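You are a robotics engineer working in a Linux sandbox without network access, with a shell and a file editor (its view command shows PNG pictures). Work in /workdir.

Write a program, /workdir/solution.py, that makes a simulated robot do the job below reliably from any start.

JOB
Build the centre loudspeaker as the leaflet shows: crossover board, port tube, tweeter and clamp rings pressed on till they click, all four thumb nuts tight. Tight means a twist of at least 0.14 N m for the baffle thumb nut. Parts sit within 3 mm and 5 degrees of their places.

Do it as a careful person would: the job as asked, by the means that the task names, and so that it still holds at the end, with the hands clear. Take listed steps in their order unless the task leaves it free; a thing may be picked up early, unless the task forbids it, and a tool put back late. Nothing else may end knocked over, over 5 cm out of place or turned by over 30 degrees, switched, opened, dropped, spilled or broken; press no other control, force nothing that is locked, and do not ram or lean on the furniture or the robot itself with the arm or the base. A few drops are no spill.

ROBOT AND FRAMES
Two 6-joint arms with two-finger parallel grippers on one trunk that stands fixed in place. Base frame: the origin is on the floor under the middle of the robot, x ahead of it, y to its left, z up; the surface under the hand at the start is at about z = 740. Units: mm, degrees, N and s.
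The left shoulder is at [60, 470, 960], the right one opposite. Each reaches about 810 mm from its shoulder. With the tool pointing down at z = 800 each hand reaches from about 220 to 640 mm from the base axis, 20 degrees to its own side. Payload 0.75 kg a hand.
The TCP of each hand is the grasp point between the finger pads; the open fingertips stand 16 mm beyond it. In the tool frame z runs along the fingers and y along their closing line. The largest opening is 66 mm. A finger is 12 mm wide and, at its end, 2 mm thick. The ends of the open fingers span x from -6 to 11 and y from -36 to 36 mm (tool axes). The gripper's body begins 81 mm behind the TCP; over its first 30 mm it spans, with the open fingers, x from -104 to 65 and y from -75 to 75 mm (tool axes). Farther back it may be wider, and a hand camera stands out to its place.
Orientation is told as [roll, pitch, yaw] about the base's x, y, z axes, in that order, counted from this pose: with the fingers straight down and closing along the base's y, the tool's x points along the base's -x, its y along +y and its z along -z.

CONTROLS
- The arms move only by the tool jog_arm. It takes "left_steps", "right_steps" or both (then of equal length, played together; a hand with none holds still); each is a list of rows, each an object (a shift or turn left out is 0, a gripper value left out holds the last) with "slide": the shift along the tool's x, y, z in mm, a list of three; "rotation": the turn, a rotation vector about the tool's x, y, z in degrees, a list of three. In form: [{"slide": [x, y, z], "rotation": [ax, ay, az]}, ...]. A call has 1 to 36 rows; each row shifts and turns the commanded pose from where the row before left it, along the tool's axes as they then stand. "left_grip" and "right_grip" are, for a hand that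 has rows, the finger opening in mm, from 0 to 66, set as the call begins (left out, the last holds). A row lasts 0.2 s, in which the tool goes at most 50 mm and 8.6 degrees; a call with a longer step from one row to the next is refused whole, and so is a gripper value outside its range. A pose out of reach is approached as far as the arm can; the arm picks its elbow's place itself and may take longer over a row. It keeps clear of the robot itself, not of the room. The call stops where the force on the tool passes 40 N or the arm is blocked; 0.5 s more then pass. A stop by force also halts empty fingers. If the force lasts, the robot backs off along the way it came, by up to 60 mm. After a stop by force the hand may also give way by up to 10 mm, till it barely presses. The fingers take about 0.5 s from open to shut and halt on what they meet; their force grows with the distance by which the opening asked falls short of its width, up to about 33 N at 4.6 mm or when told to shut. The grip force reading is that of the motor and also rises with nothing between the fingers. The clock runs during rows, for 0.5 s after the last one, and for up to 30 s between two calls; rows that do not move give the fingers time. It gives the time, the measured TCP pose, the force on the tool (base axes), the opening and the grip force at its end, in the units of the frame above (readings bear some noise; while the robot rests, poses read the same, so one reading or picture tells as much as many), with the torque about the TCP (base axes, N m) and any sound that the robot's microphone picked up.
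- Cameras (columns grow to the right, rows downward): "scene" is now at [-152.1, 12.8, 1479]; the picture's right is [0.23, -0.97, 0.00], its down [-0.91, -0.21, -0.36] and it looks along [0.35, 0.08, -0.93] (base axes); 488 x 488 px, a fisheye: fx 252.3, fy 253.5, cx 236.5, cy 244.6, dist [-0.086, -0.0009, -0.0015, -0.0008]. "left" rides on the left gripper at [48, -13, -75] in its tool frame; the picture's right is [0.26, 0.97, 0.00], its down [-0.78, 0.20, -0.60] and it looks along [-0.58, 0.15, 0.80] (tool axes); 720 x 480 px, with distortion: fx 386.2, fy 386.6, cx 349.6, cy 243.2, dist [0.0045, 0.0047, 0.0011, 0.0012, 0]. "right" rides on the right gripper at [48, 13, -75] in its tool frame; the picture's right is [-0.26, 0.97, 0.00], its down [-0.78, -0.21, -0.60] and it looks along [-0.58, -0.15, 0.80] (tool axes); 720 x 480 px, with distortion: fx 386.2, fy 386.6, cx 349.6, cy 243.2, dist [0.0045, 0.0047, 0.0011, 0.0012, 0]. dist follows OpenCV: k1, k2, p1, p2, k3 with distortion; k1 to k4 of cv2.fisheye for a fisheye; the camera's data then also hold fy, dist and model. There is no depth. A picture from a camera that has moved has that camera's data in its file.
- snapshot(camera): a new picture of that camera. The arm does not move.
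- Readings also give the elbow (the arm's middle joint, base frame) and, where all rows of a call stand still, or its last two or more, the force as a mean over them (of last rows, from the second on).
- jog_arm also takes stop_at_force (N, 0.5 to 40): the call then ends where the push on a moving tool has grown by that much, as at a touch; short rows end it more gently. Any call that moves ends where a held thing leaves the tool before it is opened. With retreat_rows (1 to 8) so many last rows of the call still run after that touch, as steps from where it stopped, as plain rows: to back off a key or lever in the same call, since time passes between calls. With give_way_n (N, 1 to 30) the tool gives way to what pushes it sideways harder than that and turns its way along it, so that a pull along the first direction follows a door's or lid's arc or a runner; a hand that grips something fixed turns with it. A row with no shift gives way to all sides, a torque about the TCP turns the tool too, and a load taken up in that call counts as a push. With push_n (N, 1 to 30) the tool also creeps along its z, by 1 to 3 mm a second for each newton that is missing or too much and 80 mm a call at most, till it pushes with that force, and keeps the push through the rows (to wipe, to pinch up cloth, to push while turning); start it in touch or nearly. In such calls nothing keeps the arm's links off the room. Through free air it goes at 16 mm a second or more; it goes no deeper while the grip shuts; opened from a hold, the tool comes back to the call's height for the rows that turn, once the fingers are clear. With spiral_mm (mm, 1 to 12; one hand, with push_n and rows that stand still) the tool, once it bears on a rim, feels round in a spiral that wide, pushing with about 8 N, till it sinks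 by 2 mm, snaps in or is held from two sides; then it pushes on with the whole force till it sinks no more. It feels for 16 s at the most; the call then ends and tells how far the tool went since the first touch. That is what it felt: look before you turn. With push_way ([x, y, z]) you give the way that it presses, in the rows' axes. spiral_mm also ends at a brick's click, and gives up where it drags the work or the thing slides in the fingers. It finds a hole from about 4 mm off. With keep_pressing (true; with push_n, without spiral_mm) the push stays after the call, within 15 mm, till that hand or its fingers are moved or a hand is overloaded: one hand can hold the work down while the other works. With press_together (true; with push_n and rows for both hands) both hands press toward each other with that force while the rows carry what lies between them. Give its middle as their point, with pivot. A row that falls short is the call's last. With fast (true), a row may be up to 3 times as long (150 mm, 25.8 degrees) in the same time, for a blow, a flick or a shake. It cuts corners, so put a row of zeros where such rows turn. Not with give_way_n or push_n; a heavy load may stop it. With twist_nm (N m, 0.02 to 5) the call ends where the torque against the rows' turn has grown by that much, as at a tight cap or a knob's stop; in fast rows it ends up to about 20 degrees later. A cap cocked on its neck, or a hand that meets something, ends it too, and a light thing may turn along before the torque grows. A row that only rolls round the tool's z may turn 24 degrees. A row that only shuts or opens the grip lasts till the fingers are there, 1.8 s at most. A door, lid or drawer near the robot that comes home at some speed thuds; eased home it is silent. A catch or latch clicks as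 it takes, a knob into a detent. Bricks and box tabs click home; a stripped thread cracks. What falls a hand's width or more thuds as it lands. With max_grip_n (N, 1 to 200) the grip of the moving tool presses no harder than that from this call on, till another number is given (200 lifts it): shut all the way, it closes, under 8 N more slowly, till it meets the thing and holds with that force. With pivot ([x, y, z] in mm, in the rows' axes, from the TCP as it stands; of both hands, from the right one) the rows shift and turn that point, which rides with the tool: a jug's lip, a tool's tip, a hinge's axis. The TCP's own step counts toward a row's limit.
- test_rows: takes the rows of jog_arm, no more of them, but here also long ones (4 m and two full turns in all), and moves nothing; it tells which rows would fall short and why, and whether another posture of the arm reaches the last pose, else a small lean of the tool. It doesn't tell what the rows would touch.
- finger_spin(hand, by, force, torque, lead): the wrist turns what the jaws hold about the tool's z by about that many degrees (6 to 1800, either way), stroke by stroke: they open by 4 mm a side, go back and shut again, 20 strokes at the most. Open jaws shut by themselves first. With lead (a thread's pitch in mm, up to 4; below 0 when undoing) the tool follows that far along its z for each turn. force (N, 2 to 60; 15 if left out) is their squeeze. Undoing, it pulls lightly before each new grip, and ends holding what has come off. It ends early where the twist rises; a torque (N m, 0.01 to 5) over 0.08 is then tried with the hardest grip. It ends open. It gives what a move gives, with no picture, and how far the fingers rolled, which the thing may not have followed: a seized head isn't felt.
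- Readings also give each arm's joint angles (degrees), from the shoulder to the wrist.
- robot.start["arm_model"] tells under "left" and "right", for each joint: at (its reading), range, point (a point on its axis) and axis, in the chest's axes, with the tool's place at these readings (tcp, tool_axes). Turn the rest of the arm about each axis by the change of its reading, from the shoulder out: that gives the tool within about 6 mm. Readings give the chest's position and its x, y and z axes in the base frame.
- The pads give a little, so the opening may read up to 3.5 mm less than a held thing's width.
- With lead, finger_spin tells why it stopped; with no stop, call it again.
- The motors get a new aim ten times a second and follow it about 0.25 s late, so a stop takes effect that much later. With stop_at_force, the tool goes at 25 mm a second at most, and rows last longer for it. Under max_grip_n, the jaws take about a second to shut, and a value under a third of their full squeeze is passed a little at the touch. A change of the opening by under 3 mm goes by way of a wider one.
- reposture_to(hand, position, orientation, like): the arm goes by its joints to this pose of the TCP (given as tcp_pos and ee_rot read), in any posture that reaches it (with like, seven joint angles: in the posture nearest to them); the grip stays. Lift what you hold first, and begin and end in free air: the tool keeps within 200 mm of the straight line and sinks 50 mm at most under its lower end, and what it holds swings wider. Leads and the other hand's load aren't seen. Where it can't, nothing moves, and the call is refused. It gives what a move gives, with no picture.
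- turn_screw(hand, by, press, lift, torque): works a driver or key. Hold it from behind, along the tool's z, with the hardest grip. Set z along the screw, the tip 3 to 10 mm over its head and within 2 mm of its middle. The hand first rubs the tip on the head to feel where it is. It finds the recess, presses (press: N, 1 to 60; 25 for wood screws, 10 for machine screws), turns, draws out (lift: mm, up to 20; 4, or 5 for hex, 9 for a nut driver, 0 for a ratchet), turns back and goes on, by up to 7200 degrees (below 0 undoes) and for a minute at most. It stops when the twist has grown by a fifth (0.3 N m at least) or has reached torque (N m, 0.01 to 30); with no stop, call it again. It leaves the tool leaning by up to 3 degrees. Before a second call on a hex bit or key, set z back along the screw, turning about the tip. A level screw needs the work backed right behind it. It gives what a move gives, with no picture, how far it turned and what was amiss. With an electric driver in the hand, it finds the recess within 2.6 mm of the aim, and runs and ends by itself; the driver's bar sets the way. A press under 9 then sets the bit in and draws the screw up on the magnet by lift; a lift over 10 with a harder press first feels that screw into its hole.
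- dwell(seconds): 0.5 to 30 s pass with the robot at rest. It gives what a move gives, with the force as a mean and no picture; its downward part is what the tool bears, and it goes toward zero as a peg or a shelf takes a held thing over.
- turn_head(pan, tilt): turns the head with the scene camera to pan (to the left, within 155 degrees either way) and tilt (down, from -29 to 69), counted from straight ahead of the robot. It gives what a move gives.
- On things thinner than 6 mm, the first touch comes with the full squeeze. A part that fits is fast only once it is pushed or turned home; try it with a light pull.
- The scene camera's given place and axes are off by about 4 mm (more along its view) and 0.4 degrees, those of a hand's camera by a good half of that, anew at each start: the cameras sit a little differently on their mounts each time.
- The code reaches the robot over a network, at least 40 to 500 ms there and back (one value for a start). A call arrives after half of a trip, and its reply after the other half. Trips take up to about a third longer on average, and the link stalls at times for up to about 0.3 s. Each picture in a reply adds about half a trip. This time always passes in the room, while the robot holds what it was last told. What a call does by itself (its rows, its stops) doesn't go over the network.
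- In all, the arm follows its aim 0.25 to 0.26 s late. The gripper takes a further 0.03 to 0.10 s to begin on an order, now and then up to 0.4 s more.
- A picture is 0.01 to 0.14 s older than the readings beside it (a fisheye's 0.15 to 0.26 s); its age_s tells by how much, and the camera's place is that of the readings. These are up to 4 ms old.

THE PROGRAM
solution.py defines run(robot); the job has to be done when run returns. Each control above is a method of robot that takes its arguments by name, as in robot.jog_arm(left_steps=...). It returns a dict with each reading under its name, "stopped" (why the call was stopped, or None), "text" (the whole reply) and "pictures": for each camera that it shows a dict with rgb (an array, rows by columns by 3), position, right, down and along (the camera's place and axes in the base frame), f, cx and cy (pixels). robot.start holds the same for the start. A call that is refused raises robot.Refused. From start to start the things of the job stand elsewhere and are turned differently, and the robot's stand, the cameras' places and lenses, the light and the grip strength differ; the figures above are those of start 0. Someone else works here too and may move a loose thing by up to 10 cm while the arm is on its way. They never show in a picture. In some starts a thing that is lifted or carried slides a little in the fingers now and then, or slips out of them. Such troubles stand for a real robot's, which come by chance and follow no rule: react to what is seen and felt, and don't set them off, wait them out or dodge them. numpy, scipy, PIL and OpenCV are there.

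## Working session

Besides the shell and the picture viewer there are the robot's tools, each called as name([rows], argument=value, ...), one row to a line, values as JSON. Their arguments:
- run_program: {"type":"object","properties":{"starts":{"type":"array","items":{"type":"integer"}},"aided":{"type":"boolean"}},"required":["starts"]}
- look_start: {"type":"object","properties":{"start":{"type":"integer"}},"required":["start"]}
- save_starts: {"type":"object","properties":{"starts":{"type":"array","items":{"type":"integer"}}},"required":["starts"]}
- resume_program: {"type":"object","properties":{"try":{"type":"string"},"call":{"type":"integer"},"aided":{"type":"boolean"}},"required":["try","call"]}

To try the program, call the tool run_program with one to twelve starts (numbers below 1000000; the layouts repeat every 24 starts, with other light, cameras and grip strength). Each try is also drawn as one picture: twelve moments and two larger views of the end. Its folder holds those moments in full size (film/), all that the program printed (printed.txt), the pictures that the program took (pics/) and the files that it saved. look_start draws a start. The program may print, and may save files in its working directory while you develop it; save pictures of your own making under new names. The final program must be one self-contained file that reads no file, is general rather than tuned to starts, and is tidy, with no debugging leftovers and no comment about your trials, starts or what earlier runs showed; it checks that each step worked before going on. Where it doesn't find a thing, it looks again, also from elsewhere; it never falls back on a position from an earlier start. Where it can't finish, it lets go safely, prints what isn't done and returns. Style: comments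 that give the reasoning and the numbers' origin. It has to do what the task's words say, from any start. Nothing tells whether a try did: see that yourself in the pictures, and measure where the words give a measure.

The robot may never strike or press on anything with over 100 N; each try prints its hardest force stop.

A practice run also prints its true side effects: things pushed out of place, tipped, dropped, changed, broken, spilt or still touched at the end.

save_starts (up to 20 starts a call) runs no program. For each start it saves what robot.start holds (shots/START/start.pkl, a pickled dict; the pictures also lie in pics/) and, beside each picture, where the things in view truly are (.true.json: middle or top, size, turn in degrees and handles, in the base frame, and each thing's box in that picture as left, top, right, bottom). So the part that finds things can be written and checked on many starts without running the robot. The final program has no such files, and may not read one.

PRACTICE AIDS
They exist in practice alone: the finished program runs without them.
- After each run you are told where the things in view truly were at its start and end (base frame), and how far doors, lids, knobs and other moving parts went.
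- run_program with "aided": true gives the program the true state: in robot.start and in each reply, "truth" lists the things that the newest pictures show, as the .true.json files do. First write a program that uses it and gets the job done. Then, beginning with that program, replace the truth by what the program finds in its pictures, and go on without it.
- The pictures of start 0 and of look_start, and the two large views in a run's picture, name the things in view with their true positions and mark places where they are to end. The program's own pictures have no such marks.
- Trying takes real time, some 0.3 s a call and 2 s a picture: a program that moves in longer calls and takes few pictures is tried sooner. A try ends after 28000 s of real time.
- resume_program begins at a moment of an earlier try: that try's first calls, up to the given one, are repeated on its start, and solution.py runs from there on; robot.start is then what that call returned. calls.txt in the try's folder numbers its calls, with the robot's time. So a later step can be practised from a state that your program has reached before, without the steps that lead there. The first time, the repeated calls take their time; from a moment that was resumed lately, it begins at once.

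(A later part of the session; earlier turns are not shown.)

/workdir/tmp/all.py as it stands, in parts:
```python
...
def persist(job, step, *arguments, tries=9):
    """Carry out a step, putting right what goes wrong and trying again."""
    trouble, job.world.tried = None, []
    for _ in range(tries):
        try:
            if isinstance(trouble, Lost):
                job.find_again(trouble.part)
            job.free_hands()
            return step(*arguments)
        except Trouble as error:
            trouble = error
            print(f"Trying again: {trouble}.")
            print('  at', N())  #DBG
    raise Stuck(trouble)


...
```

run_program(starts=[132,133,134,135,136,137,138,139,140,141,142,143], aided=true)

```text
start 132: the program ran to its end; ended at 1695 s after 706 calls; force stops 0; side effects: none; picture: runs/038_start132/film.png
truly, at the start (base frame, mm): speaker cabinet middle [450.0, 20.0, 788.0], turned -90.0 degrees; window brace middle [441.0, 286.0, 778.0], turned -2.0 degrees; front baffle middle [414.0, 427.0, 762.0], turned -2.0 degrees; felt pad middle [326.0, 134.0, 751.0], turned -57.0 degrees; felt pad middle [581.0, 132.0, 751.0], turned -54.0 degrees; woofer middle [295.0, 37.0, 761.0], turned 128.0 degrees; woofer middle [362.0, -374.0, 767.0], turned 121.0 degrees; crossover board middle [509.0, 284.0, 757.0], turned -92.0 degrees; tweeter middle [419.0, -289.0, 758.0], turned 31.0 degrees; port tube middle [343.0, -260.0, 773.0], turned -103.0 degrees; clamp ring middle [614.0, -91.0, 746.0], turned 172.0 degrees; clamp ring middle [507.0, -479.0, 746.0], turned -3.0 degrees; baffle thumb nut middle [552.0, 54.0, 747.0], turned -31.0 degrees; baffle thumb nut middle [575.0, -348.0, 750.0], turned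 106.0 degrees; speaker driver tray middle [420.0, -290.0, 746.0], turned -90.0 degrees; speaker panel tray middle [412.0, 352.0, 749.0], turned -92.0 degrees
truly, at the end (base frame, mm): speaker cabinet middle [294.0, 6.0, 788.0], turned -90.0 degrees; window brace middle [442.0, 286.0, 778.0], turned -2.0 degrees; front baffle middle [414.0, 427.0, 762.0], turned -2.0 degrees; felt pad middle [339.0, 261.0, 757.0], turned -91.0 degrees; felt pad middle [581.0, 132.0, 751.0], turned -54.0 degrees; woofer middle [309.0, 330.0, 767.0], turned 168.0 degrees; woofer middle [429.0, 64.0, 761.0], turned -71.0 degrees; crossover board middle [510.0, 301.0, 757.0], turned -90.0 degrees; tweeter middle [408.0, -299.0, 758.0], turned -142.0 degrees; port tube middle [419.0, 153.0, 767.0], turned -142.0 degrees; clamp ring middle [614.0, -91.0, 746.0], turned 172.0 degrees; clamp ring middle [430.0, -62.0, 746.0], turned 88.0 degrees; baffle thumb nut middle [552.0, 54.0, 747.0], turned -31.0 degrees; orange plug middle [300.0, -621.0, 746.0], turned -175.0 degrees; orange plug middle [340.0, -621.0, 746.0], turned -80.0 degrees; red plug middle [374.0, -621.0, 746.0], turned -6.0 degrees

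start 133: the program ran to its end; ended at 792 s after 355 calls; force stops 0; side effects: none; picture: runs/038_start133/film.png
truly, at the start (base frame, mm): speaker cabinet middle [598.0, 119.0, 788.0], turned -93.0 degrees; window brace middle [522.0, 385.0, 778.0], turned -6.0 degrees; front baffle middle [504.0, 528.0, 762.0], turned -6.0 degrees; felt pad middle [420.0, 142.0, 751.0], turned 174.0 degrees; felt pad middle [336.0, 182.0, 751.0], turned -158.0 degrees; woofer middle [455.0, 40.0, 761.0], turned 120.0 degrees; woofer middle [312.0, -223.0, 761.0], turned -160.0 degrees; crossover board middle [583.0, 412.0, 757.0], turned 160.0 degrees; tweeter middle [361.0, -4.0, 752.0], turned 0.0 degrees; port tube middle [665.0, -212.0, 767.0], turned 9.0 degrees; clamp ring middle [504.0, -191.0, 752.0], turned 57.0 degrees; clamp ring middle [662.0, -344.0, 746.0], turned 16.0 degrees; baffle thumb nut middle [455.0, -335.0, 750.0], turned 19.0 degrees; baffle thumb nut middle [403.0, -359.0, 747.0], turned -129.0 degrees; baffle thumb nut middle [643.0, -158.0, 747.0], turned 47.0 degrees; speaker driver tray middle [470.0, -190.0, 746.0], turned -90.0 degrees
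truly, at the end (base frame, mm): speaker cabinet middle [353.0, 105.0, 788.0], turned -94.0 degrees; window brace middle [522.0, 385.0, 778.0], turned -6.0 degrees; front baffle middle [504.0, 528.0, 762.0], turned -6.0 degrees; felt pad middle [417.0, 376.0, 757.0], turned -90.0 degrees; felt pad middle [411.0, 435.0, 757.0], turned -90.0 degrees; woofer middle [377.0, -111.0, 767.0], turned -120.0 degrees; woofer middle [578.0, -288.0, 773.0], turned 77.0 degrees; crossover board middle [583.0, 412.0, 757.0], turned 160.0 degrees; tweeter middle [342.0, 295.0, 752.0], turned 20.0 degrees; port tube middle [665.0, -212.0, 767.0], turned 9.0 degrees; clamp ring middle [504.0, -191.0, 752.0], turned 57.0 degrees; clamp ring middle [662.0, -344.0, 746.0], turned 16.0 degrees; baffle thumb nut middle [455.0, -335.0, 750.0], turned 19.0 degrees; baffle thumb nut middle [468.0, -111.0, 753.0], turned 56.0 degrees; baffle thumb nut middle [342.0, -384.0, 747.0], turned -125.0 degrees; orange plug middle [350.0, -521.0, 746.0], turned -175.0 degrees

start 134: the program ran to its end; ended at 1250 s after 589 calls; force stops 0; side effects: none; picture: runs/038_start134/film.png
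truly, at the start (base frame, mm): speaker cabinet middle [450.0, -30.0, 788.0], turned -90.0 degrees; window brace middle [472.0, 232.0, 778.0], turned -1.0 degrees; front baffle middle [441.0, 373.0, 762.0], turned -1.0 degrees; felt pad middle [330.0, 234.0, 757.0], turned -1.0 degrees; felt pad middle [405.0, 233.0, 757.0], turned -1.0 degrees; woofer middle [443.0, -329.0, 767.0], turned -132.0 degrees; woofer middle [417.0, -240.0, 767.0], turned -40.0 degrees; crossover board middle [290.0, 84.0, 751.0], turned -4.0 degrees; tweeter middle [403.0, -500.0, 752.0], turned 26.0 degrees; port tube middle [615.0, -493.0, 767.0], turned -123.0 degrees; clamp ring middle [289.0, -103.0, 746.0], turned -41.0 degrees; clamp ring middle [321.0, -414.0, 752.0], turned 126.0 degrees; baffle thumb nut middle [364.0, -108.0, 747.0], turned 2.0 degrees; baffle thumb nut middle [570.0, -384.0, 750.0], turned -86.0 degrees; baffle thumb nut middle [622.0, -347.0, 747.0], turned -138.0 degrees; baffle thumb nut middle [328.0, -529.0, 747.0], turned 138.0 degrees
truly, at the end (base frame, mm): speaker cabinet middle [304.0, -5.0, 788.0], turned -90.0 degrees; window brace middle [472.0, 232.0, 778.0], turned -1.0 degrees; front baffle middle [441.0, 373.0, 762.0], turned -1.0 degrees; felt pad middle [330.0, 234.0, 757.0], turned -1.0 degrees; felt pad middle [405.0, 233.0, 757.0], turned -1.0 degrees; woofer middle [441.0, 78.0, 761.0], turned 1.0 degrees; woofer middle [417.0, -240.0, 767.0], turned -40.0 degrees; crossover board middle [333.0, -272.0, 757.0], turned 90.0 degrees; tweeter middle [435.0, -361.0, 758.0], turned 2.0 degrees; port tube middle [577.0, -247.0, 755.0], turned 10.0 degrees; clamp ring middle [626.0, -419.0, 746.0], turned -61.0 degrees; clamp ring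 middle [343.0, -401.0, 752.0], turned -179.0 degrees; baffle thumb nut middle [328.0, -529.0, 747.0], turned 138.0 degrees; blue gig t-shirt middle [392.0, 699.0, 793.0], its own corners (two of the hem, then the upper outer ends) [[482.0, 669.0, 742.0], [437.0, 687.0, 741.0], [468.0, 759.0, 755.0], [470.0, 737.0, 742.0]], the middle of its top edge [350.0, 698.0, 838.0], 10% lying open; orange plug middle [300.0, -671.0, 746.0], turned -175.0 degrees; orange plug middle [340.0, -671.0, 746.0], turned -80.0 degrees

start 135: the program ran to its end; ended at 867 s after 365 calls; force stops 0; side effects: none; picture: runs/038_start135/film.png
truly, at the start (base frame, mm): speaker cabinet middle [450.0, 70.0, 788.0], turned -90.0 degrees; window brace middle [449.0, 326.0, 778.0], turned 3.0 degrees; front baffle middle [410.0, 464.0, 762.0], turned 3.0 degrees; felt pad middle [308.0, 319.0, 757.0], turned 3.0 degrees; felt pad middle [382.0, 323.0, 757.0], turned 3.0 degrees; woofer middle [404.0, -147.0, 767.0], turned -138.0 degrees; woofer middle [460.0, -260.0, 767.0], turned 20.0 degrees; crossover board middle [335.0, 162.0, 751.0], turned 70.0 degrees; tweeter middle [330.0, -243.0, 758.0], turned 172.0 degrees; port tube middle [307.0, -427.0, 767.0], turned 77.0 degrees; clamp ring middle [387.0, -448.0, 746.0], turned 78.0 degrees; clamp ring middle [314.0, 8.0, 746.0], turned 129.0 degrees; baffle thumb nut middle [557.0, -39.0, 747.0], turned 134.0 degrees; baffle thumb nut middle [315.0, 94.0, 747.0], turned -15.0 degrees; speaker driver tray middle [420.0, -240.0, 746.0], turned -90.0 degrees; speaker panel tray middle [414.0, 390.0, 749.0], turned -87.0 degrees
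truly, at the end (base frame, mm): speaker cabinet middle [295.0, 54.0, 788.0], turned -90.0 degrees; window brace middle [449.0, 326.0, 778.0], turned 3.0 degrees; front baffle middle [410.0, 464.0, 762.0], turned 3.0 degrees; felt pad middle [308.0, 319.0, 757.0], turned 3.0 degrees; felt pad middle [383.0, 323.0, 757.0], turned 3.0 degrees; woofer middle [405.0, -147.0, 767.0], turned -139.0 degrees; woofer middle [422.0, 65.0, 761.0], turned 45.0 degrees; crossover board middle [513.0, 351.0, 757.0], turned 90.0 degrees; tweeter middle [619.0, -357.0, 758.0], turned 163.0 degrees; port tube middle [307.0, -427.0, 767.0], turned 77.0 degrees; clamp ring middle [387.0, -448.0, 746.0], turned 78.0 degrees; clamp ring middle [334.0, -320.0, 752.0], turned 89.0 degrees; baffle thumb nut middle [554.0, 222.0, 747.0], turned 25.0 degrees; orange plug middle [300.0, -571.0, 746.0], turned -175.0 degrees; orange plug middle [340.0, -571.0, 746.0], turned -80.0 degrees; red plug middle [374.0, -571.0, 746.0], turned -6.0 degrees

start 136: the program ran to its end; ended at 2200 s after 856 calls; force stops 0; side effects: none; picture: runs/038_start136/film.png
truly, at the start (base frame, mm): speaker cabinet middle [528.0, 61.0, 788.0], turned -86.0 degrees; window brace middle [507.0, 337.0, 778.0], turned 2.0 degrees; front baffle middle [469.0, 476.0, 762.0], turned 2.0 degrees; felt pad middle [334.0, 195.0, 751.0], turned -64.0 degrees; felt pad middle [398.0, 85.0, 751.0], turned -74.0 degrees; woofer middle [512.0, -156.0, 767.0], turned 12.0 degrees; woofer middle [714.0, -211.0, 761.0], turned -148.0 degrees; crossover board middle [575.0, 340.0, 757.0], turned -88.0 degrees; tweeter middle [600.0, -433.0, 752.0], turned 13.0 degrees; port tube middle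 [360.0, -310.0, 773.0], turned -77.0 degrees; clamp ring middle [387.0, -234.0, 752.0], turned 123.0 degrees; clamp ring middle [500.0, -443.0, 746.0], turned -110.0 degrees; baffle thumb nut middle [354.0, -164.0, 753.0], turned -122.0 degrees; baffle thumb nut middle [428.0, 147.0, 747.0], turned -159.0 degrees; baffle thumb nut middle [411.0, -49.0, 747.0], turned 20.0 degrees; speaker driver tray middle [470.0, -240.0, 746.0], turned -90.0 degrees
truly, at the end (base frame, mm): speaker cabinet middle [354.0, 50.0, 788.0], turned -85.0 degrees; window brace middle [507.0, 337.0, 778.0], turned 2.0 degrees; front baffle middle [469.0, 476.0, 762.0], turned 2.0 degrees; felt pad middle [398.0, 313.0, 757.0], turned -90.0 degrees; felt pad middle [397.0, 371.0, 757.0], turned -90.0 degrees; woofer middle [476.0, 115.0, 761.0], turned 111.0 degrees; woofer middle [714.0, -211.0, 761.0], turned -148.0 degrees; crossover board middle [575.0, 340.0, 757.0], turned -88.0 degrees; tweeter middle [459.0, -329.0, 765.0], turned -16.0 degrees; port tube middle [357.0, -308.0, 773.0], turned -78.0 degrees; clamp ring middle [385.0, -233.0, 752.0], turned 123.0 degrees; clamp ring middle [500.0, -443.0, 746.0], turned -110.0 degrees; baffle thumb nut middle [379.0, 232.0, 747.0], turned 161.0 degrees; baffle thumb nut middle [459.0, -231.0, 753.0], turned 30.0 degrees; orange plug middle [350.0, -571.0, 746.0], turned -175.0 degrees; orange plug middle [390.0, -571.0, 746.0], turned -80.0 degrees

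start 137: the program ran to its end; ended at 1741 s after 695 calls; force stops 0; side effects: none; picture: runs/038_start137/film.png
truly, at the start (base frame, mm): speaker cabinet middle [387.0, 133.0, 788.0], turned 50.0 degrees; window brace middle [512.0, 380.0, 778.0], turned 0.0 degrees; front baffle middle [480.0, 520.0, 762.0], turned 0.0 degrees; felt pad middle [606.0, 242.0, 751.0], turned 51.0 degrees; felt pad middle [435.0, 397.0, 757.0], turned -110.0 degrees; woofer middle [691.0, -239.0, 761.0], turned -28.0 degrees; woofer middle [496.0, -372.0, 761.0], turned -124.0 degrees; crossover board middle [580.0, 380.0, 757.0], turned -90.0 degrees; tweeter middle [386.0, -353.0, 752.0], turned 75.0 degrees; port tube middle [288.0, -159.0, 767.0], turned 34.0 degrees; clamp ring middle [619.0, 136.0, 746.0], turned -40.0 degrees; clamp ring middle [492.0, -96.0, 752.0], turned 129.0 degrees; baffle thumb nut middle [559.0, -291.0, 753.0], turned -23.0 degrees; baffle thumb nut middle [568.0, -152.0, 753.0], turned -128.0 degrees; baffle thumb nut middle [600.0, 24.0, 747.0], turned -113.0 degrees; baffle thumb nut middle [379.0, -202.0, 753.0], turned 12.0 degrees
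truly, at the end (base frame, mm): speaker cabinet middle [401.0, 142.0, 788.0], turned 50.0 degrees; window brace middle [512.0, 380.0, 778.0], turned 0.0 degrees; front baffle middle [480.0, 520.0, 762.0], turned 0.0 degrees; felt pad middle [580.0, 269.0, 751.0], turned 90.0 degrees; felt pad middle [435.0, 397.0, 757.0], turned -110.0 degrees; woofer middle [691.0, -239.0, 761.0], turned -28.0 degrees; woofer middle [339.0, 256.0, 761.0], turned -110.0 degrees; crossover board middle [580.0, 380.0, 757.0], turned -90.0 degrees; tweeter middle [378.0, 346.0, 758.0], turned 127.0 degrees; port tube middle [288.0, -159.0, 767.0], turned 34.0 degrees; clamp ring middle [619.0, 136.0, 746.0], turned -40.0 degrees; clamp ring middle [456.0, -94.0, 752.0], turned -85.0 degrees; baffle thumb nut middle [568.0, -152.0, 753.0], turned -128.0 degrees; baffle thumb nut middle [600.0, 24.0, 747.0], turned -113.0 degrees; orange plug middle [350.0, -521.0, 746.0], turned -175.0 degrees; orange plug middle [390.0, -521.0, 746.0], turned -80.0 degrees

start 138: the program ran to its end; ended at 1664 s after 777 calls; force stops 0; side effects: none; picture: runs/038_start138/film.png
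truly, at the start (base frame, mm): speaker cabinet middle [546.0, -36.0, 788.0], turned -9.0 degrees; window brace middle [562.0, 280.0, 778.0], turned 0.0 degrees; front baffle middle [530.0, 420.0, 762.0], turned 0.0 degrees; felt pad middle [420.0, 280.0, 757.0], turned 0.0 degrees; felt pad middle [419.0, 130.0, 751.0], turned -43.0 degrees; woofer middle [605.0, -212.0, 767.0], turned -90.0 degrees; woofer middle [362.0, -376.0, 761.0], turned -49.0 degrees; crossover board middle [646.0, 117.0, 751.0], turned -9.0 degrees; tweeter middle [678.0, -330.0, 752.0], turned -28.0 degrees; port tube middle [691.0, -474.0, 767.0], turned 118.0 degrees; clamp ring middle [515.0, -212.0, 752.0], turned -90.0 degrees; clamp ring middle [515.0, -300.0, 752.0], turned -90.0 degrees; baffle thumb nut middle [469.0, -474.0, 747.0], turned -119.0 degrees; baffle thumb nut middle [617.0, -142.0, 747.0], turned -81.0 degrees; baffle thumb nut middle [445.0, -220.0, 753.0], turned 175.0 degrees; baffle thumb nut middle [617.0, -401.0, 753.0], turned -180.0 degrees
truly, at the end (base frame, mm): speaker cabinet middle [394.0, 48.0, 788.0], turned -94.0 degrees; window brace middle [562.0, 280.0, 778.0], turned 0.0 degrees; front baffle middle [530.0, 420.0, 762.0], turned 0.0 degrees; felt pad middle [420.0, 280.0, 757.0], turned 0.0 degrees; felt pad middle [498.0, 285.0, 757.0], turned 0.0 degrees; woofer middle [508.0, -301.0, 767.0], turned -12.0 degrees; woofer middle [519.0, 168.0, 761.0], turned 25.0 degrees; crossover board middle [617.0, 316.0, 757.0], turned -90.0 degrees; tweeter middle [426.0, -341.0, 758.0], turned 52.0 degrees; port tube middle [606.0, 247.0, 773.0], turned 153.0 degrees; clamp ring middle [510.0, -213.0, 752.0], turned -90.0 degrees; clamp ring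 middle [527.0, 66.0, 746.0], turned 87.0 degrees; baffle thumb nut middle [469.0, -474.0, 747.0], turned -119.0 degrees; baffle thumb nut middle [438.0, -272.0, 753.0], turned 98.0 degrees; baffle thumb nut middle [441.0, -222.0, 753.0], turned 175.0 degrees; baffle thumb nut middle [613.0, -404.0, 753.0], turned -177.0 degrees

start 139: the program ran to its end; ended at 882 s after 379 calls; force stops 0; side effects: none; picture: runs/038_start139/film.png
truly, at the start (base frame, mm): speaker cabinet middle [500.0, 170.0, 788.0], turned -90.0 degrees; window brace middle [512.0, 430.0, 778.0], turned 0.0 degrees; front baffle middle [480.0, 570.0, 762.0], turned 0.0 degrees; felt pad middle [370.0, 430.0, 757.0], turned 0.0 degrees; felt pad middle [445.0, 430.0, 757.0], turned 0.0 degrees; woofer middle [359.0, -49.0, 767.0], turned -144.0 degrees; woofer middle [625.0, 92.0, 761.0], turned 53.0 degrees; crossover board middle [376.0, 290.0, 751.0], turned -34.0 degrees; tweeter middle [646.0, -73.0, 752.0], turned -177.0 degrees; port tube middle [690.0, -281.0, 767.0], turned 132.0 degrees; clamp ring middle [376.0, 179.0, 746.0], turned -41.0 degrees; clamp ring middle [677.0, -178.0, 746.0], turned 20.0 degrees; baffle thumb nut middle [439.0, -340.0, 747.0], turned -93.0 degrees; baffle thumb nut middle [554.0, -152.0, 753.0], turned 171.0 degrees; baffle thumb nut middle [283.0, -193.0, 747.0], turned 161.0 degrees; speaker driver tray middle [470.0, -140.0, 746.0], turned -90.0 degrees
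truly, at the end (base frame, mm): speaker cabinet middle [345.0, 199.0, 788.0], turned -90.0 degrees; window brace middle [512.0, 430.0, 778.0], turned 0.0 degrees; front baffle middle [480.0, 570.0, 762.0], turned 0.0 degrees; felt pad middle [370.0, 430.0, 757.0], turned 0.0 degrees; felt pad middle [445.0, 430.0, 757.0], turned 0.0 degrees; woofer middle [468.0, 104.0, 761.0], turned 119.0 degrees; woofer middle [625.0, 92.0, 761.0], turned 53.0 degrees; crossover board middle [574.0, 417.0, 757.0], turned -89.0 degrees; port tube middle [696.0, -284.0, 767.0], turned 117.0 degrees; clamp ring middle [614.0, 306.0, 746.0], turned 178.0 degrees; baffle thumb nut middle [439.0, -340.0, 747.0], turned -93.0 degrees; orange plug middle [350.0, -471.0, 746.0], turned -175.0 degrees; orange plug middle [390.0, -471.0, 746.0], turned -80.0 degrees; orange lead middle [370.0, -613.0, 742.0]; red plug middle [424.0, -471.0, 746.0], turned -6.0 degrees; red lead middle [444.0, -613.0, 742.0]

start 140: the program ran to its end; ended at 1490 s after 713 calls; force stops 0; side effects: none; picture: runs/038_start140/film.png
truly, at the start (base frame, mm): speaker cabinet middle [450.0, 20.0, 788.0], turned -90.0 degrees; window brace middle [462.0, 280.0, 778.0], turned 0.0 degrees; front baffle middle [430.0, 420.0, 762.0], turned 0.0 degrees; felt pad middle [333.0, 103.0, 751.0], turned 39.0 degrees; felt pad middle [527.0, 279.0, 757.0], turned -113.0 degrees; woofer middle [420.0, -193.0, 767.0], turned -85.0 degrees; woofer middle [336.0, -100.0, 761.0], turned -60.0 degrees; crossover board middle [625.0, 278.0, 751.0], turned -179.0 degrees; tweeter middle [635.0, -429.0, 752.0], turned 28.0 degrees; port tube middle [373.0, -318.0, 773.0], turned -58.0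 degrees; clamp ring middle [470.0, -486.0, 746.0], turned -26.0 degrees; baffle thumb nut middle [593.0, 45.0, 747.0], turned 148.0 degrees; baffle thumb nut middle [638.0, -263.0, 747.0], turned 27.0 degrees; baffle thumb nut middle [575.0, -301.0, 747.0], turned 25.0 degrees; speaker driver tray middle [420.0, -290.0, 746.0], turned -90.0 degrees; speaker panel tray middle [430.0, 345.0, 749.0], turned -90.0 degrees
truly, at the end (base frame, mm): speaker cabinet middle [348.0, 14.0, 788.0], turned -90.0 degrees; window brace middle [462.0, 280.0, 778.0], turned 0.0 degrees; front baffle middle [430.0, 420.0, 762.0], turned 0.0 degrees; felt pad middle [353.0, 255.0, 757.0], turned 90.0 degrees; felt pad middle [528.0, 279.0, 757.0], turned -113.0 degrees; woofer middle [420.0, -193.0, 767.0], turned -85.0 degrees; woofer middle [483.0, 116.0, 761.0], turned -177.0 degrees; crossover board middle [405.0, 325.0, 757.0], turned 180.0 degrees; tweeter middle [603.0, -391.0, 752.0], turned 113.0 degrees; port tube middle [523.0, 174.0, 767.0], turned -133.0 degrees; clamp ring middle [624.0, 448.0, 746.0], turned 169.0 degrees; clamp ring middle [571.0, -75.0, 746.0], turned -44.0 degrees; baffle thumb nut middle [593.0, 45.0, 747.0], turned 148.0 degrees; baffle thumb nut middle [442.0, -272.0, 753.0], turned 91.0 degrees; orange plug middle [300.0, -621.0, 746.0], turned -175.0 degrees; orange plug middle [340.0, -621.0, 746.0], turned -80.0 degrees

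start 141: the program ran to its end; ended at 757 s after 368 calls; force stops 0; side effects: none; picture: runs/038_start141/film.png
truly, at the start (base frame, mm): speaker cabinet middle [549.0, 154.0, 788.0], turned -93.0 degrees; window brace middle [522.0, 431.0, 778.0], turned 1.0 degrees; front baffle middle [488.0, 570.0, 762.0], turned 1.0 degrees; felt pad middle [380.0, 428.0, 757.0], turned 1.0 degrees; felt pad middle [397.0, 233.0, 751.0], turned -87.0 degrees; woofer middle [313.0, -64.0, 761.0], turned 121.0 degrees; woofer middle [483.0, -73.0, 767.0], turned -123.0 degrees; crossover board middle [467.0, 427.0, 757.0], turned -72.0 degrees; tweeter middle [368.0, -187.0, 758.0], turned 180.0 degrees; port tube middle [623.0, -165.0, 767.0], turned -102.0 degrees; clamp ring middle [690.0, -260.0, 746.0], turned 9.0 degrees; clamp ring middle [372.0, 46.0, 746.0], turned -93.0 degrees; baffle thumb nut middle [429.0, -164.0, 753.0], turned -32.0 degrees; baffle thumb nut middle [443.0, 163.0, 747.0], turned 60.0 degrees; baffle thumb nut middle [392.0, -303.0, 747.0], turned 173.0 degrees; baffle thumb nut middle [374.0, 105.0, 747.0], turned 81.0 degrees
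truly, at the end (base frame, mm): speaker cabinet middle [352.0, 194.0, 788.0], turned -93.0 degrees; window brace middle [522.0, 431.0, 778.0], turned 1.0 degrees; front baffle middle [488.0, 570.0, 762.0], turned 1.0 degrees; felt pad middle [380.0, 428.0, 757.0], turned 1.0 degrees; felt pad middle [586.0, 426.0, 757.0], turned 165.0 degrees; woofer middle [525.0, -211.0, 769.0], turned 91.0 degrees; woofer middle [473.0, 109.0, 761.0], turned -66.0 degrees; crossover board middle [467.0, 427.0, 757.0], turned -72.0 degrees; tweeter middle [390.0, -280.0, 758.0], turned -159.0 degrees; port tube middle [623.0, -165.0, 767.0], turned -102.0 degrees; clamp ring middle [690.0, -260.0, 746.0], turned 9.0 degrees; clamp ring middle [395.0, -61.0, 752.0], turned -93.0 degrees; baffle thumb nut middle [393.0, -311.0, 747.0], turned 180.0 degrees; orange plug middle [350.0, -471.0, 746.0], turned -175.0 degrees; orange plug middle [390.0, -471.0, 746.0], turned -80.0 degrees; orange lead middle [370.0, -613.0, 742.0]

start 142: the program ran to its end; ended at 838 s after 389 calls; force stops 0; side effects: none; picture: runs/038_start142/film.png
truly, at the start (base frame, mm): speaker cabinet middle [487.0, 12.0, 788.0], turned -88.0 degrees; window brace middle [480.0, 285.0, 778.0], turned 0.0 degrees; front baffle middle [448.0, 425.0, 762.0], turned 0.0 degrees; felt pad middle [353.0, 94.0, 751.0], turned 37.0 degrees; felt pad middle [366.0, 275.0, 757.0], turned -136.0 degrees; woofer middle [610.0, -100.0, 761.0], turned -161.0 degrees; woofer middle [336.0, -143.0, 761.0], turned -66.0 degrees; crossover board middle [612.0, 23.0, 751.0], turned 130.0 degrees; tweeter middle [303.0, -345.0, 752.0], turned -163.0 degrees; port tube middle [438.0, -311.0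, 773.0], turned 150.0 degrees; clamp ring middle [549.0, -515.0, 746.0], turned -63.0 degrees; clamp ring middle [355.0, -504.0, 746.0], turned -80.0 degrees; baffle thumb nut middle [475.0, -219.0, 753.0], turned 79.0 degrees; baffle thumb nut middle [594.0, -285.0, 753.0], turned 161.0 degrees; baffle thumb nut middle [351.0, -9.0, 747.0], turned 46.0 degrees; baffle thumb nut middle [594.0, -390.0, 753.0], turned 107.0 degrees
truly, at the end (base frame, mm): speaker cabinet middle [346.0, 52.0, 788.0], turned -88.0 degrees; window brace middle [480.0, 285.0, 778.0], turned 0.0 degrees; front baffle middle [448.0, 425.0, 762.0], turned 0.0 degrees; felt pad middle [543.0, 281.0, 757.0], turned -15.0 degrees; felt pad middle [366.0, 275.0, 757.0], turned -136.0 degrees; woofer middle [471.0, 122.0, 761.0], turned -167.0 degrees; crossover board middle [612.0, 23.0, 751.0], turned 130.0 degrees; tweeter middle [561.0, -140.0, 752.0], turned 91.0 degrees; port tube middle [510.0, -372.0, 773.0], turned 142.0 degrees; clamp ring middle [549.0, -515.0, 746.0], turned -63.0 degrees; clamp ring middle [355.0, -504.0, 746.0], turned -80.0 degrees; baffle thumb nut middle [475.0, -219.0, 753.0], turned 79.0 degrees; baffle thumb nut middle [374.0, -303.0, 753.0], turned 6.0 degrees; orange plug middle [350.0, -621.0, 746.0], turned -175.0 degrees; orange plug middle [390.0, -621.0, 746.0], turned -80.0 degrees; red plug middle [424.0, -621.0, 746.0], turned -6.0 degrees

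start 143: the program ran to its end; ended at 2978 s after 1294 calls; force stops 0; side effects: none; picture: runs/038_start143/film.png
truly, at the start (base frame, mm): speaker cabinet middle [492.0, 33.0, 788.0], turned 8.0 degrees; window brace middle [512.0, 285.0, 778.0], turned 1.0 degrees; front baffle middle [477.0, 424.0, 762.0], turned 1.0 degrees; felt pad middle [370.0, 282.0, 757.0], turned 1.0 degrees; felt pad middle [393.0, 162.0, 751.0], turned -115.0 degrees; woofer middle [555.0, -212.0, 767.0], turned -90.0 degrees; woofer middle [452.0, -339.0, 767.0], turned 156.0 degrees; crossover board middle [580.0, 286.0, 757.0], turned -89.0 degrees; tweeter middle [463.0, -471.0, 752.0], turned 40.0 degrees; port tube middle [375.0, -269.0, 773.0], turned 35.0 degrees; clamp ring middle [402.0, -106.0, 746.0], turned -20.0 degrees; clamp ring middle [735.0, -288.0, 746.0], turned -148.0 degrees; baffle thumb nut middle [640.0, -455.0, 747.0], turned 82.0 degrees; baffle thumb nut middle [535.0, -103.0, 747.0], turned -172.0 degrees; speaker driver tray middle [470.0, -290.0, 746.0], turned -90.0 degrees; speaker panel tray middle [478.0, 349.0, 749.0], turned -89.0 degrees
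truly, at the end (base frame, mm): speaker cabinet middle [361.0, 17.0, 788.0], turned -82.0 degrees; window brace middle [496.0, 106.0, 772.0], turned -90.0 degrees; front baffle middle [477.0, 424.0, 762.0], turned 1.0 degrees; felt pad middle [370.0, 282.0, 757.0], turned 1.0 degrees; felt pad middle [486.0, 164.0, 751.0], turned -89.0 degrees; woofer middle [555.0, -212.0, 767.0], turned -90.0 degrees; woofer middle [444.0, 272.0, 767.0], turned 69.0 degrees; crossover board middle [580.0, 286.0, 757.0], turned -89.0 degrees; tweeter middle [468.0, -312.0, 758.0], turned -146.0 degrees; port tube middle [375.0, -269.0, 773.0], turned 35.0 degrees; clamp ring middle [478.0, 47.0, 769.0], turned -168.0 degrees; clamp ring middle [735.0, -288.0, 746.0], turned -148.0 degrees; baffle thumb nut middle [640.0, -455.0, 747.0], turned 82.0 degrees; baffle thumb nut middle [379.0, -341.0, 753.0], turned -171.0 degrees; baffle thumb nut middle [619.0, -117.0, 747.0], turned -15.0 degrees; orange plug middle [350.0, -621.0, 746.0], turned -175.0 degrees
```

```bash
cd /workdir; for r in runs/038_*; do echo "## $r"; sed -n '/^TEST/,$p' $r/out.txt | grep -v "^  \|^==" | sed 's/Trying again: /! /; s/\.0\b//g' | cut -c1-190; done
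```

```text
## runs/038_start132
TEST woofer 1 170
DROP woofer [ 515. -249.  795.] 92 183
FOUND [([310, 330.6, 767.2], 0), ([511.2, -239.2, 770.7], 84)] TRUE [([309, 330, 767], 0), ([510, -237, 772], 85)] 197
carry woofer [ 511. -239.  771.] 84 -> [420.  54. 740.] 0 197
HELD woofer TRUE [([309, 330, 767], 0), ([416, 57, 793], 0)] 229
TEST tweeter 1 236
DROP tweeter [ 417. -401.  790.] 85 250
FOUND [([415.5, -379.9, 762.1], 20)] TRUE [([415, -377, 763], 21)] 268
HELD tweeter TRUE [([414, -377, 800], 21)] 280
TEST clamp ring 1 287
DROP clamp ring [ 474. -379.  800.] 89 300
FOUND [([614.9, -92.9, 745.9], 0), ([463, -376.9, 775.3], 90)] TRUE [([614, -91, 746], 0), ([462, -375, 775], 90)] 316
carry clamp ring [ 463. -377.  775.] 90 -> [410. -26. 740.] 0 316
! the clamp ring is no longer where it lay.
carry clamp ring [ 463. -377.  775.] 90 -> [410. -26. 740.] 0 328
HELD clamp ring TRUE [([614, -91, 746], 0), ([412, -19, 784], 1)] 360
TEST woofer 0 367
DROP woofer [ 490. -394.  839.] 4 380
FOUND [([310, 330.6, 767.2], 0), ([479.3, -420.9, 765.9], 91)] TRUE [([309, 330, 767], 0), ([479, -418, 767], 91)] 394
carry woofer [ 479. -421.  766.] 91 -> [420.  54. 740.] 0 394
HELD woofer TRUE [([309, 330, 767], 0), ([415, 58, 792], 0)] 427
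TEST crossover board 0 434
no way to topple crossover board
HELD crossover board TRUE [([512, 282, 796], 1)] 446
TEST port tube 1 453
DROP port tube [ 470. -360.  801.] 75 467
FOUND [([474.5, -377.2, 760.8], 85)] TRUE [([474, -375, 761], 84)] 481
carry port tube [ 475. -377.  761.] 85 -> [400.  -6. 740.] 0 481
HELD port tube TRUE [([399, -4, 806], 1)] 514
TEST tweeter 0 521
DROP tweeter [ 477. -353.  834.] 21 536
FOUND [([402.6, -332.6, 758.1], 180)] TRUE [([402, -330, 758], 180)] 550
carry tweeter [ 403. -333.  758.] 180 -> [ 406. -323.  764.] 84 550
carry tweeter [ 400. -312.  764.] 72 -> [ 400. -312.  746.] 0 570
! the tweeter slipped out of the fingers.
HELD tweeter TRUE [([406, -295, 795], 1)] 603
TEST clamp ring 0 610
DROP clamp ring [ 454. -384.  880.] 22 623
FOUND [([614.9, -92.9, 745.9], 0), ([436.6, -343.9, 775.4], 90)] TRUE [([614, -91, 746], 0), ([436, -342, 776], 90)] 637
carry clamp ring [ 437. -344.  775.] 90 -> [410. -26. 740.] 0 637
! the clamp ring is no longer where it lay.
carry clamp ring [ 437. -344.  776.] 90 -> [410. -26. 740.] 0 652
! the clamp ring is no longer where it lay.
carry clamp ring [ 437. -344.  775.] 90 -> [410. -26. 740.] 0 666
HELD clamp ring TRUE [([614, -91, 746], 0), ([411, -21, 786], 1)] 698
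DONE
END calls 706 MB 303 real 1805 cpu 280
## runs/038_start133
TEST woofer 2 299
DROP woofer [ 428. -191.  786.] 78 312
FOUND [([380, -110.1, 767.2], 0), ([433.5, -178.3, 768.8], 74)] TRUE [([377, -112, 767], 0), ([431, -179, 769], 75)] 326
DROP woofer [ 577. -286.  794.] 170 340
FOUND [([380, -110.1, 767.2], 0), ([583.4, -284.4, 767.9], 180)] TRUE [([377, -111, 767], 0), ([578, -288, 773], 171)] 354
FAILED woofer no hand gets the woofer to its place 354
DONE
END calls 355 MB 268 real 1148 cpu 182
## runs/038_start134
TEST woofer 2 184
DROP woofer [ 501. -410.  794.] 85 199
FOUND [([413.9, -239, 767.6], 0), ([500.7, -409.3, 770.5], 87)] TRUE [([504, -410, 772], 87), ([417, -240, 767], 0)] 341
DROP woofer [ 399. -409.  794.] 173 355
FOUND [([413.9, -239, 767.6], 0), ([402.6, -398.8, 766.5], 169)] TRUE [([406, -398, 772], 168), ([417, -240, 767], 0)] 369
carry woofer [ 403. -399.  767.] 169 -> [444.  49. 757.] 75 369
carry woofer [440.  69. 763.] 75 -> [440.  79. 740.] 0 389
HELD woofer TRUE [([440, 76, 793], 0), ([417, -240, 767], 0)] 422
TEST tweeter 2 429
DROP tweeter [ 491. -332.  800.] 93 443
FOUND [([468.9, -309.9, 758.3], 0)] TRUE [([472, -310, 758], 0)] 453
DROP tweeter [ 449. -409.  798.] 76 466
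FOUND [([457.7, -387.2, 758.4], 0)] TRUE [([460, -388, 758], 0)] 476
! the tweeter slipped out of the fingers.
HELD tweeter TRUE [([461, -387, 793], 0)] 508
TEST clamp ring 0 515
DROP clamp ring [ 491. -414.  831.] 23 528
FOUND [([620, -420.3, 746], 0), ([486.1, -422.5, 755.6], 8)] TRUE [([626, -419, 746], 0), ([489, -423, 756], 8)] 542
HELD clamp ring TRUE [([626, -419, 746], 0), ([490, -422, 791], 8)] 554
TEST port tube 1 561
DROP port tube [ 545. -266.  785.] 82 574
FOUND [([575.6, -246.3, 752.2], 84)] TRUE [([577, -247, 755], 84)] 588
FAILED port tube no hand gets the port tube to its place 588
DONE
END calls 589 MB 308 real 1756 cpu 320
## runs/038_start135
TEST woofer 1 184
DROP woofer [ 502. -310.  798.] 96 197
FOUND [([401.9, -148.2, 767.4], 0), ([511.8, -296.5, 768.4], 75)] TRUE [([404, -147, 767], 0), ([514, -296, 768], 75)] 211
carry woofer [ 512. -296.  768.] 75 -> [420.  54. 740.] 0 211
HELD woofer TRUE [([404, -147, 767], 0), ([421, 56, 795], 0)] 243
TEST tweeter 1 250
DROP tweeter [ 481. -184.  795.] 94 265
FOUND [([364.3, -156.3, 763.6], 72)] TRUE [([367, -155, 764], 72)] 295
carry tweeter [ 364. -156.  764.] 72 -> [400. -15. 740.] 0 295
HELD tweeter TRUE [([405, -13, 789], 0)] 326
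TEST tweeter 0 333
DROP tweeter [ 523. -246.  851.] 21 346
FOUND [([503.3, -245.1, 765.5], 166)] TRUE [([619, -357, 758], 72)] 364
FAILED tweeter no hand gets the tweeter to its place 364
DONE
END calls 365 MB 291 real 1284 cpu 210
## runs/038_start136
TEST woofer 2 225
DROP woofer [ 557. -233.  796.] 95 239
FOUND [([714.7, -210.7, 761.7], 0), ([586.8, -203, 770.3], 9)] TRUE [([586, -203, 769], 9), ([714, -211, 761], 0)] 253
DROP woofer [ 522. -322.  801.] 85 266
FOUND [([714.7, -210.7, 761.7], 0), ([517.3, -338.7, 768.4], 75)] TRUE [([517, -339, 768], 75), ([714, -211, 761], 0)] 280
carry woofer [ 517. -339.  768.] 75 -> [480.  47. 740.] 0 280
HELD woofer TRUE [([480, 44, 796], 0), ([714, -211, 761], 0)] 312
TEST tweeter 1 319
DROP tweeter [ 477. -324.  785.] 87 333
FOUND [] TRUE [([459, -329, 765], 63)] 621
FAILED tweeter a tweeter is nowhere to be seen 855
DONE
END calls 856 MB 357 real 2393 cpu 567
## runs/038_start137
TEST woofer 1 184
DROP woofer [ 460. -309.  800.] 83 197
FOUND [([687.5, -244.7, 759.8], 0), ([500, -379.2, 761.2], 75)] TRUE [([691, -239, 761], 0), ([504, -375, 763], 75)] 211
carry woofer [ 500. -379.  761.] 75 -> [420. -12. 740.] 0 211
HELD woofer TRUE [([691, -239, 761], 0), ([423, -9, 795], 0)] 243
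TEST tweeter 1 250
DROP tweeter [ 461. -327.  791.] 81 264
FOUND [([432.1, -347.6, 752.3], 0)] TRUE [([436, -344, 752], 0)] 274
carry tweeter [ 432. -348.  752.] 0 -> [400. -22. 740.] 0 274
! the fingers did not get the tweeter.
HELD tweeter TRUE [([402, -18, 788], 0)] 317
TEST clamp ring 1 325
DROP clamp ring [ 484. -131.  806.] 79 339
FOUND [([620.6, 130.8, 746], 0), ([454.1, -97.4, 751.5], 175)] TRUE [([619, 136, 746], 0), ([456, -94, 752], 180)] 357
carry clamp ring [454. -97. 751.] 175 -> [479.  12. 770.] 90 357
! the clamp ring is no longer where it lay.
carry clamp ring [454. -98. 753.] 176 -> [479.  11. 770.] 90 546
! the clamp ring is no longer where it lay.
carry clamp ring [454. -97. 753.] 179 -> [479.  11. 770.] 90 565
! the clamp ring is no longer where it lay.
carry clamp ring [454. -97. 753.] 178 -> [479.  11. 770.] 90 584
! the clamp ring is no longer where it lay.
carry clamp ring [454. -97. 752.] 177 -> [479.  11. 770.] 90 688
! the clamp ring is no longer where it lay.
FAILED clamp ring the clamp ring is no longer where it lay 694
DONE
END calls 695 MB 339 real 1985 cpu 414
## runs/038_start138
TEST woofer 1 169
DROP woofer [ 499. -399.  802.] 85 182
FOUND [([607.1, -211.9, 767.1], 0), ([503, -423, 766.6], 92)] TRUE [([599, -213, 767], 0), ([500, -422, 768], 92)] 307
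carry woofer [ 503. -423.  767.] 92 -> [520.   7. 740.] 0 307
HELD woofer TRUE [([599, -213, 767], 0), ([518, 10, 792], 0)] 339
TEST tweeter 1 347
DROP tweeter [ 521. -408.  784.] 81 362
FOUND [([502.3, -452.9, 757.3], 72)] TRUE [([500, -452, 758], 72)] 380
carry tweeter [ 502. -453.  757.] 72 -> [510. -23. 740.] 0 380
HELD tweeter TRUE [([508, -19, 787], 1)] 411
TEST tweeter 0 418
DROP tweeter [ 625. -301.  826.] 11 431
FOUND [([566.4, -379.2, 763.5], 72)] TRUE [([564, -379, 764], 72)] 457
carry tweeter [ 566. -379.  763.] 72 -> [510. -23. 740.] 0 457
HELD tweeter TRUE [([506, -19, 786], 0)] 489
TEST crossover board 0 496
no way to topple crossover board
carry crossover board [648. 117. 751.] 0 -> [620. 316. 746.] 0 496
HELD crossover board TRUE [([618, 316, 794], 0)] 529
TEST clamp ring 0 536
DROP clamp ring [ 541. -368.  833.] 20 550
FOUND [([516.7, -211.7, 752.2], 0), ([538.5, -360.3, 755.6], 8)] TRUE [([511, -213, 752], 0), ([536, -360, 756], 8)] 566
carry clamp ring [ 538. -360.  756.] 8 -> [550.  17. 740.] 0 566
carry clamp ring [550.  17. 746.] 0 -> [550.  47. 740.] 0 585
HELD clamp ring TRUE [([511, -213, 752], 0), ([548, 45, 783], 0)] 617
TEST port tube 1 624
DROP port tube [ 532. -343.  791.] 75 638
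FOUND [([527.4, -341.3, 760.8], 85)] TRUE [([525, -341, 761], 84)] 652
carry port tube [ 527. -341.  761.] 85 -> [500.  -3. 740.] 0 652
HELD port tube TRUE [([499, -3, 802], 1)] 684
TEST woofer 0 691
DROP woofer [ 515. -371.  863.] 24 705
FOUND [([520, 166.5, 761.2], 0), ([416.6, -398, 763.8], 175)] TRUE [([414, -396, 769], 175), ([519, 168, 761], 0)] 717
carry woofer [ 417. -398.  764.] 175 -> [ 504. -312.  763.] 75 717
carry woofer [ 500. -292.  769.] 75 -> [510. -13. 740.] 0 737
HELD woofer TRUE [([511, -8, 797], 1), ([519, 168, 761], 0)] 768
DONE
END calls 777 MB 309 real 1829 cpu 268
## runs/038_start139
TEST woofer 1 190
DROP woofer [435. -59. 788.] 76 203
FOUND [([627.5, 85.8, 761.1], 0), ([438.3, -59.9, 768.5], 75)] TRUE [([438, -56, 769], 75), ([625, 92, 761], 0)] 217
carry woofer [438. -60. 769.] 75 -> [470. 103. 740.] 0 217
! the woofer slipped out of the fingers.
carry woofer [426. -67. 768.] 75 -> [380. -67. 746.] 0 242
HELD woofer TRUE [([383, -65, 802], 0), ([625, 92, 761], 0)] 275
TEST tweeter 2 282
DROP tweeter [ 579. -247.  799.] 80 296
FOUND [([461.4, -231.4, 751.8], 166)] TRUE [([675, -202, 758], 72)] 378
no way to topple tweeter
FAILED tweeter no hand gets the tweeter to its place 378
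DONE
END calls 379 MB 303 real 1389 cpu 262
## runs/038_start140
TEST woofer 1 181
DROP woofer [ 365. -406.  790.] 79 194
FOUND [([418, -192.3, 767.4], 0), ([374.9, -414.1, 768.4], 75)] TRUE [([420, -193, 767], 0), ([377, -415, 769], 76)] 208
carry woofer [ 375. -414.  768.] 75 -> [470.  38. 740.] 0 208
HELD woofer TRUE [([420, -193, 767], 0), ([475, 40, 795], 0)] 240
TEST tweeter 2 247
DROP tweeter [ 491. -395.  788.] 99 261
FOUND [([481.6, -430.1, 755.7], 24)] TRUE [([483, -430, 757], 25)] 348
no way to topple tweeter
HELD tweeter TRUE [([482, -432, 792], 24)] 360
TEST clamp ring 1 367
DROP clamp ring [ 485. -384.  808.] 79 381
FOUND [([569.2, -73.8, 745.9], 0), ([444.3, -397.6, 758.4], 178)] TRUE [([446, -398, 758], 177)] 514
carry clamp ring [ 444. -398.  758.] 178 -> [489.  22. 770.] 90 514
carry clamp ring [490.  28. 770.] 90 -> [560. 167. 740.] 0 535
! the clamp ring is no longer where it lay.
carry clamp ring [487.  29. 769.] 90 -> [560. 167. 740.] 0 552
! the clamp ring is no longer where it lay.
carry clamp ring [487.  29. 769.] 90 -> [560. 167. 740.] 0 568
! the clamp ring is no longer where it lay.
carry clamp ring [487.  29. 769.] 90 -> [480.  16. 746.] 12 584
HELD clamp ring TRUE [([484, 19, 785], 180), ([571, -75, 746], 0)] 617
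TEST crossover board 0 624
no way to topple crossover board
HELD crossover board TRUE [([627, 279, 788], 0)] 637
TEST port tube 1 644
DROP port tube [ 406. -439.  785.] 86 658
FOUND [([415.9, -432.4, 757], 70)] TRUE [([418, -433, 760], 70)] 672
carry port tube [ 416. -432.  757.] 70 -> [450.  47. 740.] 0 672
HELD port tube TRUE [([451, 47, 799], 0)] 705
DONE
END calls 713 MB 325 real 1786 cpu 306
## runs/038_start141
TEST woofer 2 203
DROP woofer [ 524. -211.  794.] 74 216
FOUND [([479.1, -72.7, 767.5], 0), ([522, -210.2, 768.7], 75)] TRUE [([525, -211, 769], 75), ([483, -73, 767], 0)] 236
DROP woofer [558. -91. 794.] 79 250
FOUND [([522, -210.2, 768.7], 75), ([565, -104.7, 768.4], 75)] TRUE [([525, -211, 769], 75), ([569, -105, 768], 75)] 264
carry woofer [ 565. -105.  768.] 75 -> [460.  59. 740.] 0 264
HELD woofer TRUE [([525, -211, 769], 75), ([463, 60, 792], 1)] 296
TEST tweeter 2 303
DROP tweeter [ 396. -238.  789.] 73 317
FOUND [([396.3, -238.1, 763.6], 72)] TRUE [([400, -238, 764], 72)] 335
! the tweeter slipped out of the fingers.
no way to topple tweeter
FAILED tweeter no hand gets the tweeter to its place 367
DONE
END calls 368 MB 291 real 1145 cpu 188
## runs/038_start142
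TEST woofer 2 181
DROP woofer [ 447. -150.  787.] 73 194
FOUND [([617.5, -102.4, 761.3], 0), ([439.6, -88.1, 762.7], 75)] TRUE [([610, -100, 761], 0), ([433, -86, 763], 75)] 208
DROP woofer [ 441. -410.  805.] 82 221
FOUND [([439.6, -88.1, 762.7], 75), ([469.5, -458.9, 761.5], 0)] TRUE [([465, -456, 761], 0), ([433, -86, 763], 75)] 229
carry woofer [ 470. -459.  762.] 0 -> [470.  42. 740.] 0 229
HELD woofer TRUE [([462, 45, 792], 0), ([433, -86, 763], 75)] 261
TEST tweeter 2 269
DROP tweeter [ 563. -212.  794.] 81 284
FOUND [([567.6, -142.4, 752.2], 180)] TRUE [([561, -140, 752], 180)] 298
no way to topple tweeter
carry tweeter [ 568. -142.  752.] 180 -> [ 368. -207.  764.] 84 298
! the tweeter is no longer where it lay.
carry tweeter [ 568. -142.  752.] 180 -> [ 368. -207.  764.] 84 315
! the tweeter is no longer where it lay.
carry tweeter [ 568. -142.  752.] 180 -> [ 368. -207.  764.] 84 336
! the tweeter is no longer where it lay.
carry tweeter [ 568. -142.  752.] 180 -> [ 368. -207.  764.] 84 361
! the tweeter is no longer where it lay.
carry tweeter [ 568. -142.  752.] 180 -> [ 368. -207.  764.] 84 383
! the tweeter is no longer where it lay.
FAILED tweeter the tweeter is no longer where it lay 388
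DONE
END calls 389 MB 287 real 1156 cpu 171
## runs/038_start143
TEST woofer 2 216
DROP woofer [ 462. -313.  800.] 84 230
FOUND [([558.1, -213.9, 767.2], 0), ([461.4, -268.9, 767.4], 0)] TRUE [([555, -212, 767], 0), ([458, -268, 767], 0)] 240
! the woofer slipped out of the fingers.
DROP woofer [ 567. -379.  805.] 160 278
FOUND [([558.1, -213.9, 767.2], 0), ([577.1, -388.1, 772.1], 164)] TRUE [([555, -212, 767], 0), ([574, -386, 773], 164)] 292
fetch woofer [ 577. -388.  772.] [-23.   9.  -0.] 0 292
carry woofer [ 554. -379.  773.] 164 -> [494.  23. 757.] 75 309
! the woofer is no longer where it lay.
carry woofer [ 557. -379.  768.] 180 -> [516.  23. 765.] 87 324
carry woofer [520.  44. 763.] 75 -> [450. 261. 746.] 0 344
HELD woofer TRUE [([555, -212, 767], 0), ([443, 262, 803], 0)] 376
TEST tweeter 1 383
! the fingers did not get the tweeter.
DROP tweeter [ 518. -378.  798.] 75 408
FOUND [([501.1, -355.8, 758.3], 0)] TRUE [([498, -354, 758], 0)] 418
HELD tweeter TRUE [([496, -353, 791], 0)] 430
TEST clamp ring 1 437
DROP clamp ring [ 565. -398.  803.] 86 450
FOUND [([736.8, -290.1, 745.8], 0), ([564.5, -426, 752.1], 168)] TRUE [([562, -424, 754], 164), ([735, -288, 746], 0)] 648
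carry clamp ring [ 565. -426.  752.] 168 -> [519.  66. 770.] 90 648
! the clamp ring is no longer where it lay.
carry clamp ring [ 565. -426.  754.] 165 -> [489.  37. 770.] 90 940
carry clamp ring [490.  43. 770.] 90 -> [490.  72. 740.] 0 959
! the clamp ring is no longer where it lay.
carry clamp ring [560. 491. 774.] 76 -> [470.  93. 740.] 0 1188
! the clamp ring is no longer where it lay.
carry window brace [517. 285. 778.] 0 -> [500. 102. 740.] 0 1214
carry clamp ring [513. 276. 776.] 90 -> [579. 173. 746.] 12 1233
! the clamp ring is no longer where it lay.
carry clamp ring [492.  44. 770.] 90 -> [479.  49. 770.] 90 1271
carry clamp ring [480.  43. 770.] 90 -> [540.  23. 740.] 0 1290
! the clamp ring is no longer where it lay.
FAILED clamp ring the clamp ring is no longer where it lay 1293
DONE
END calls 1294 MB 434 real 3194 cpu 756
```

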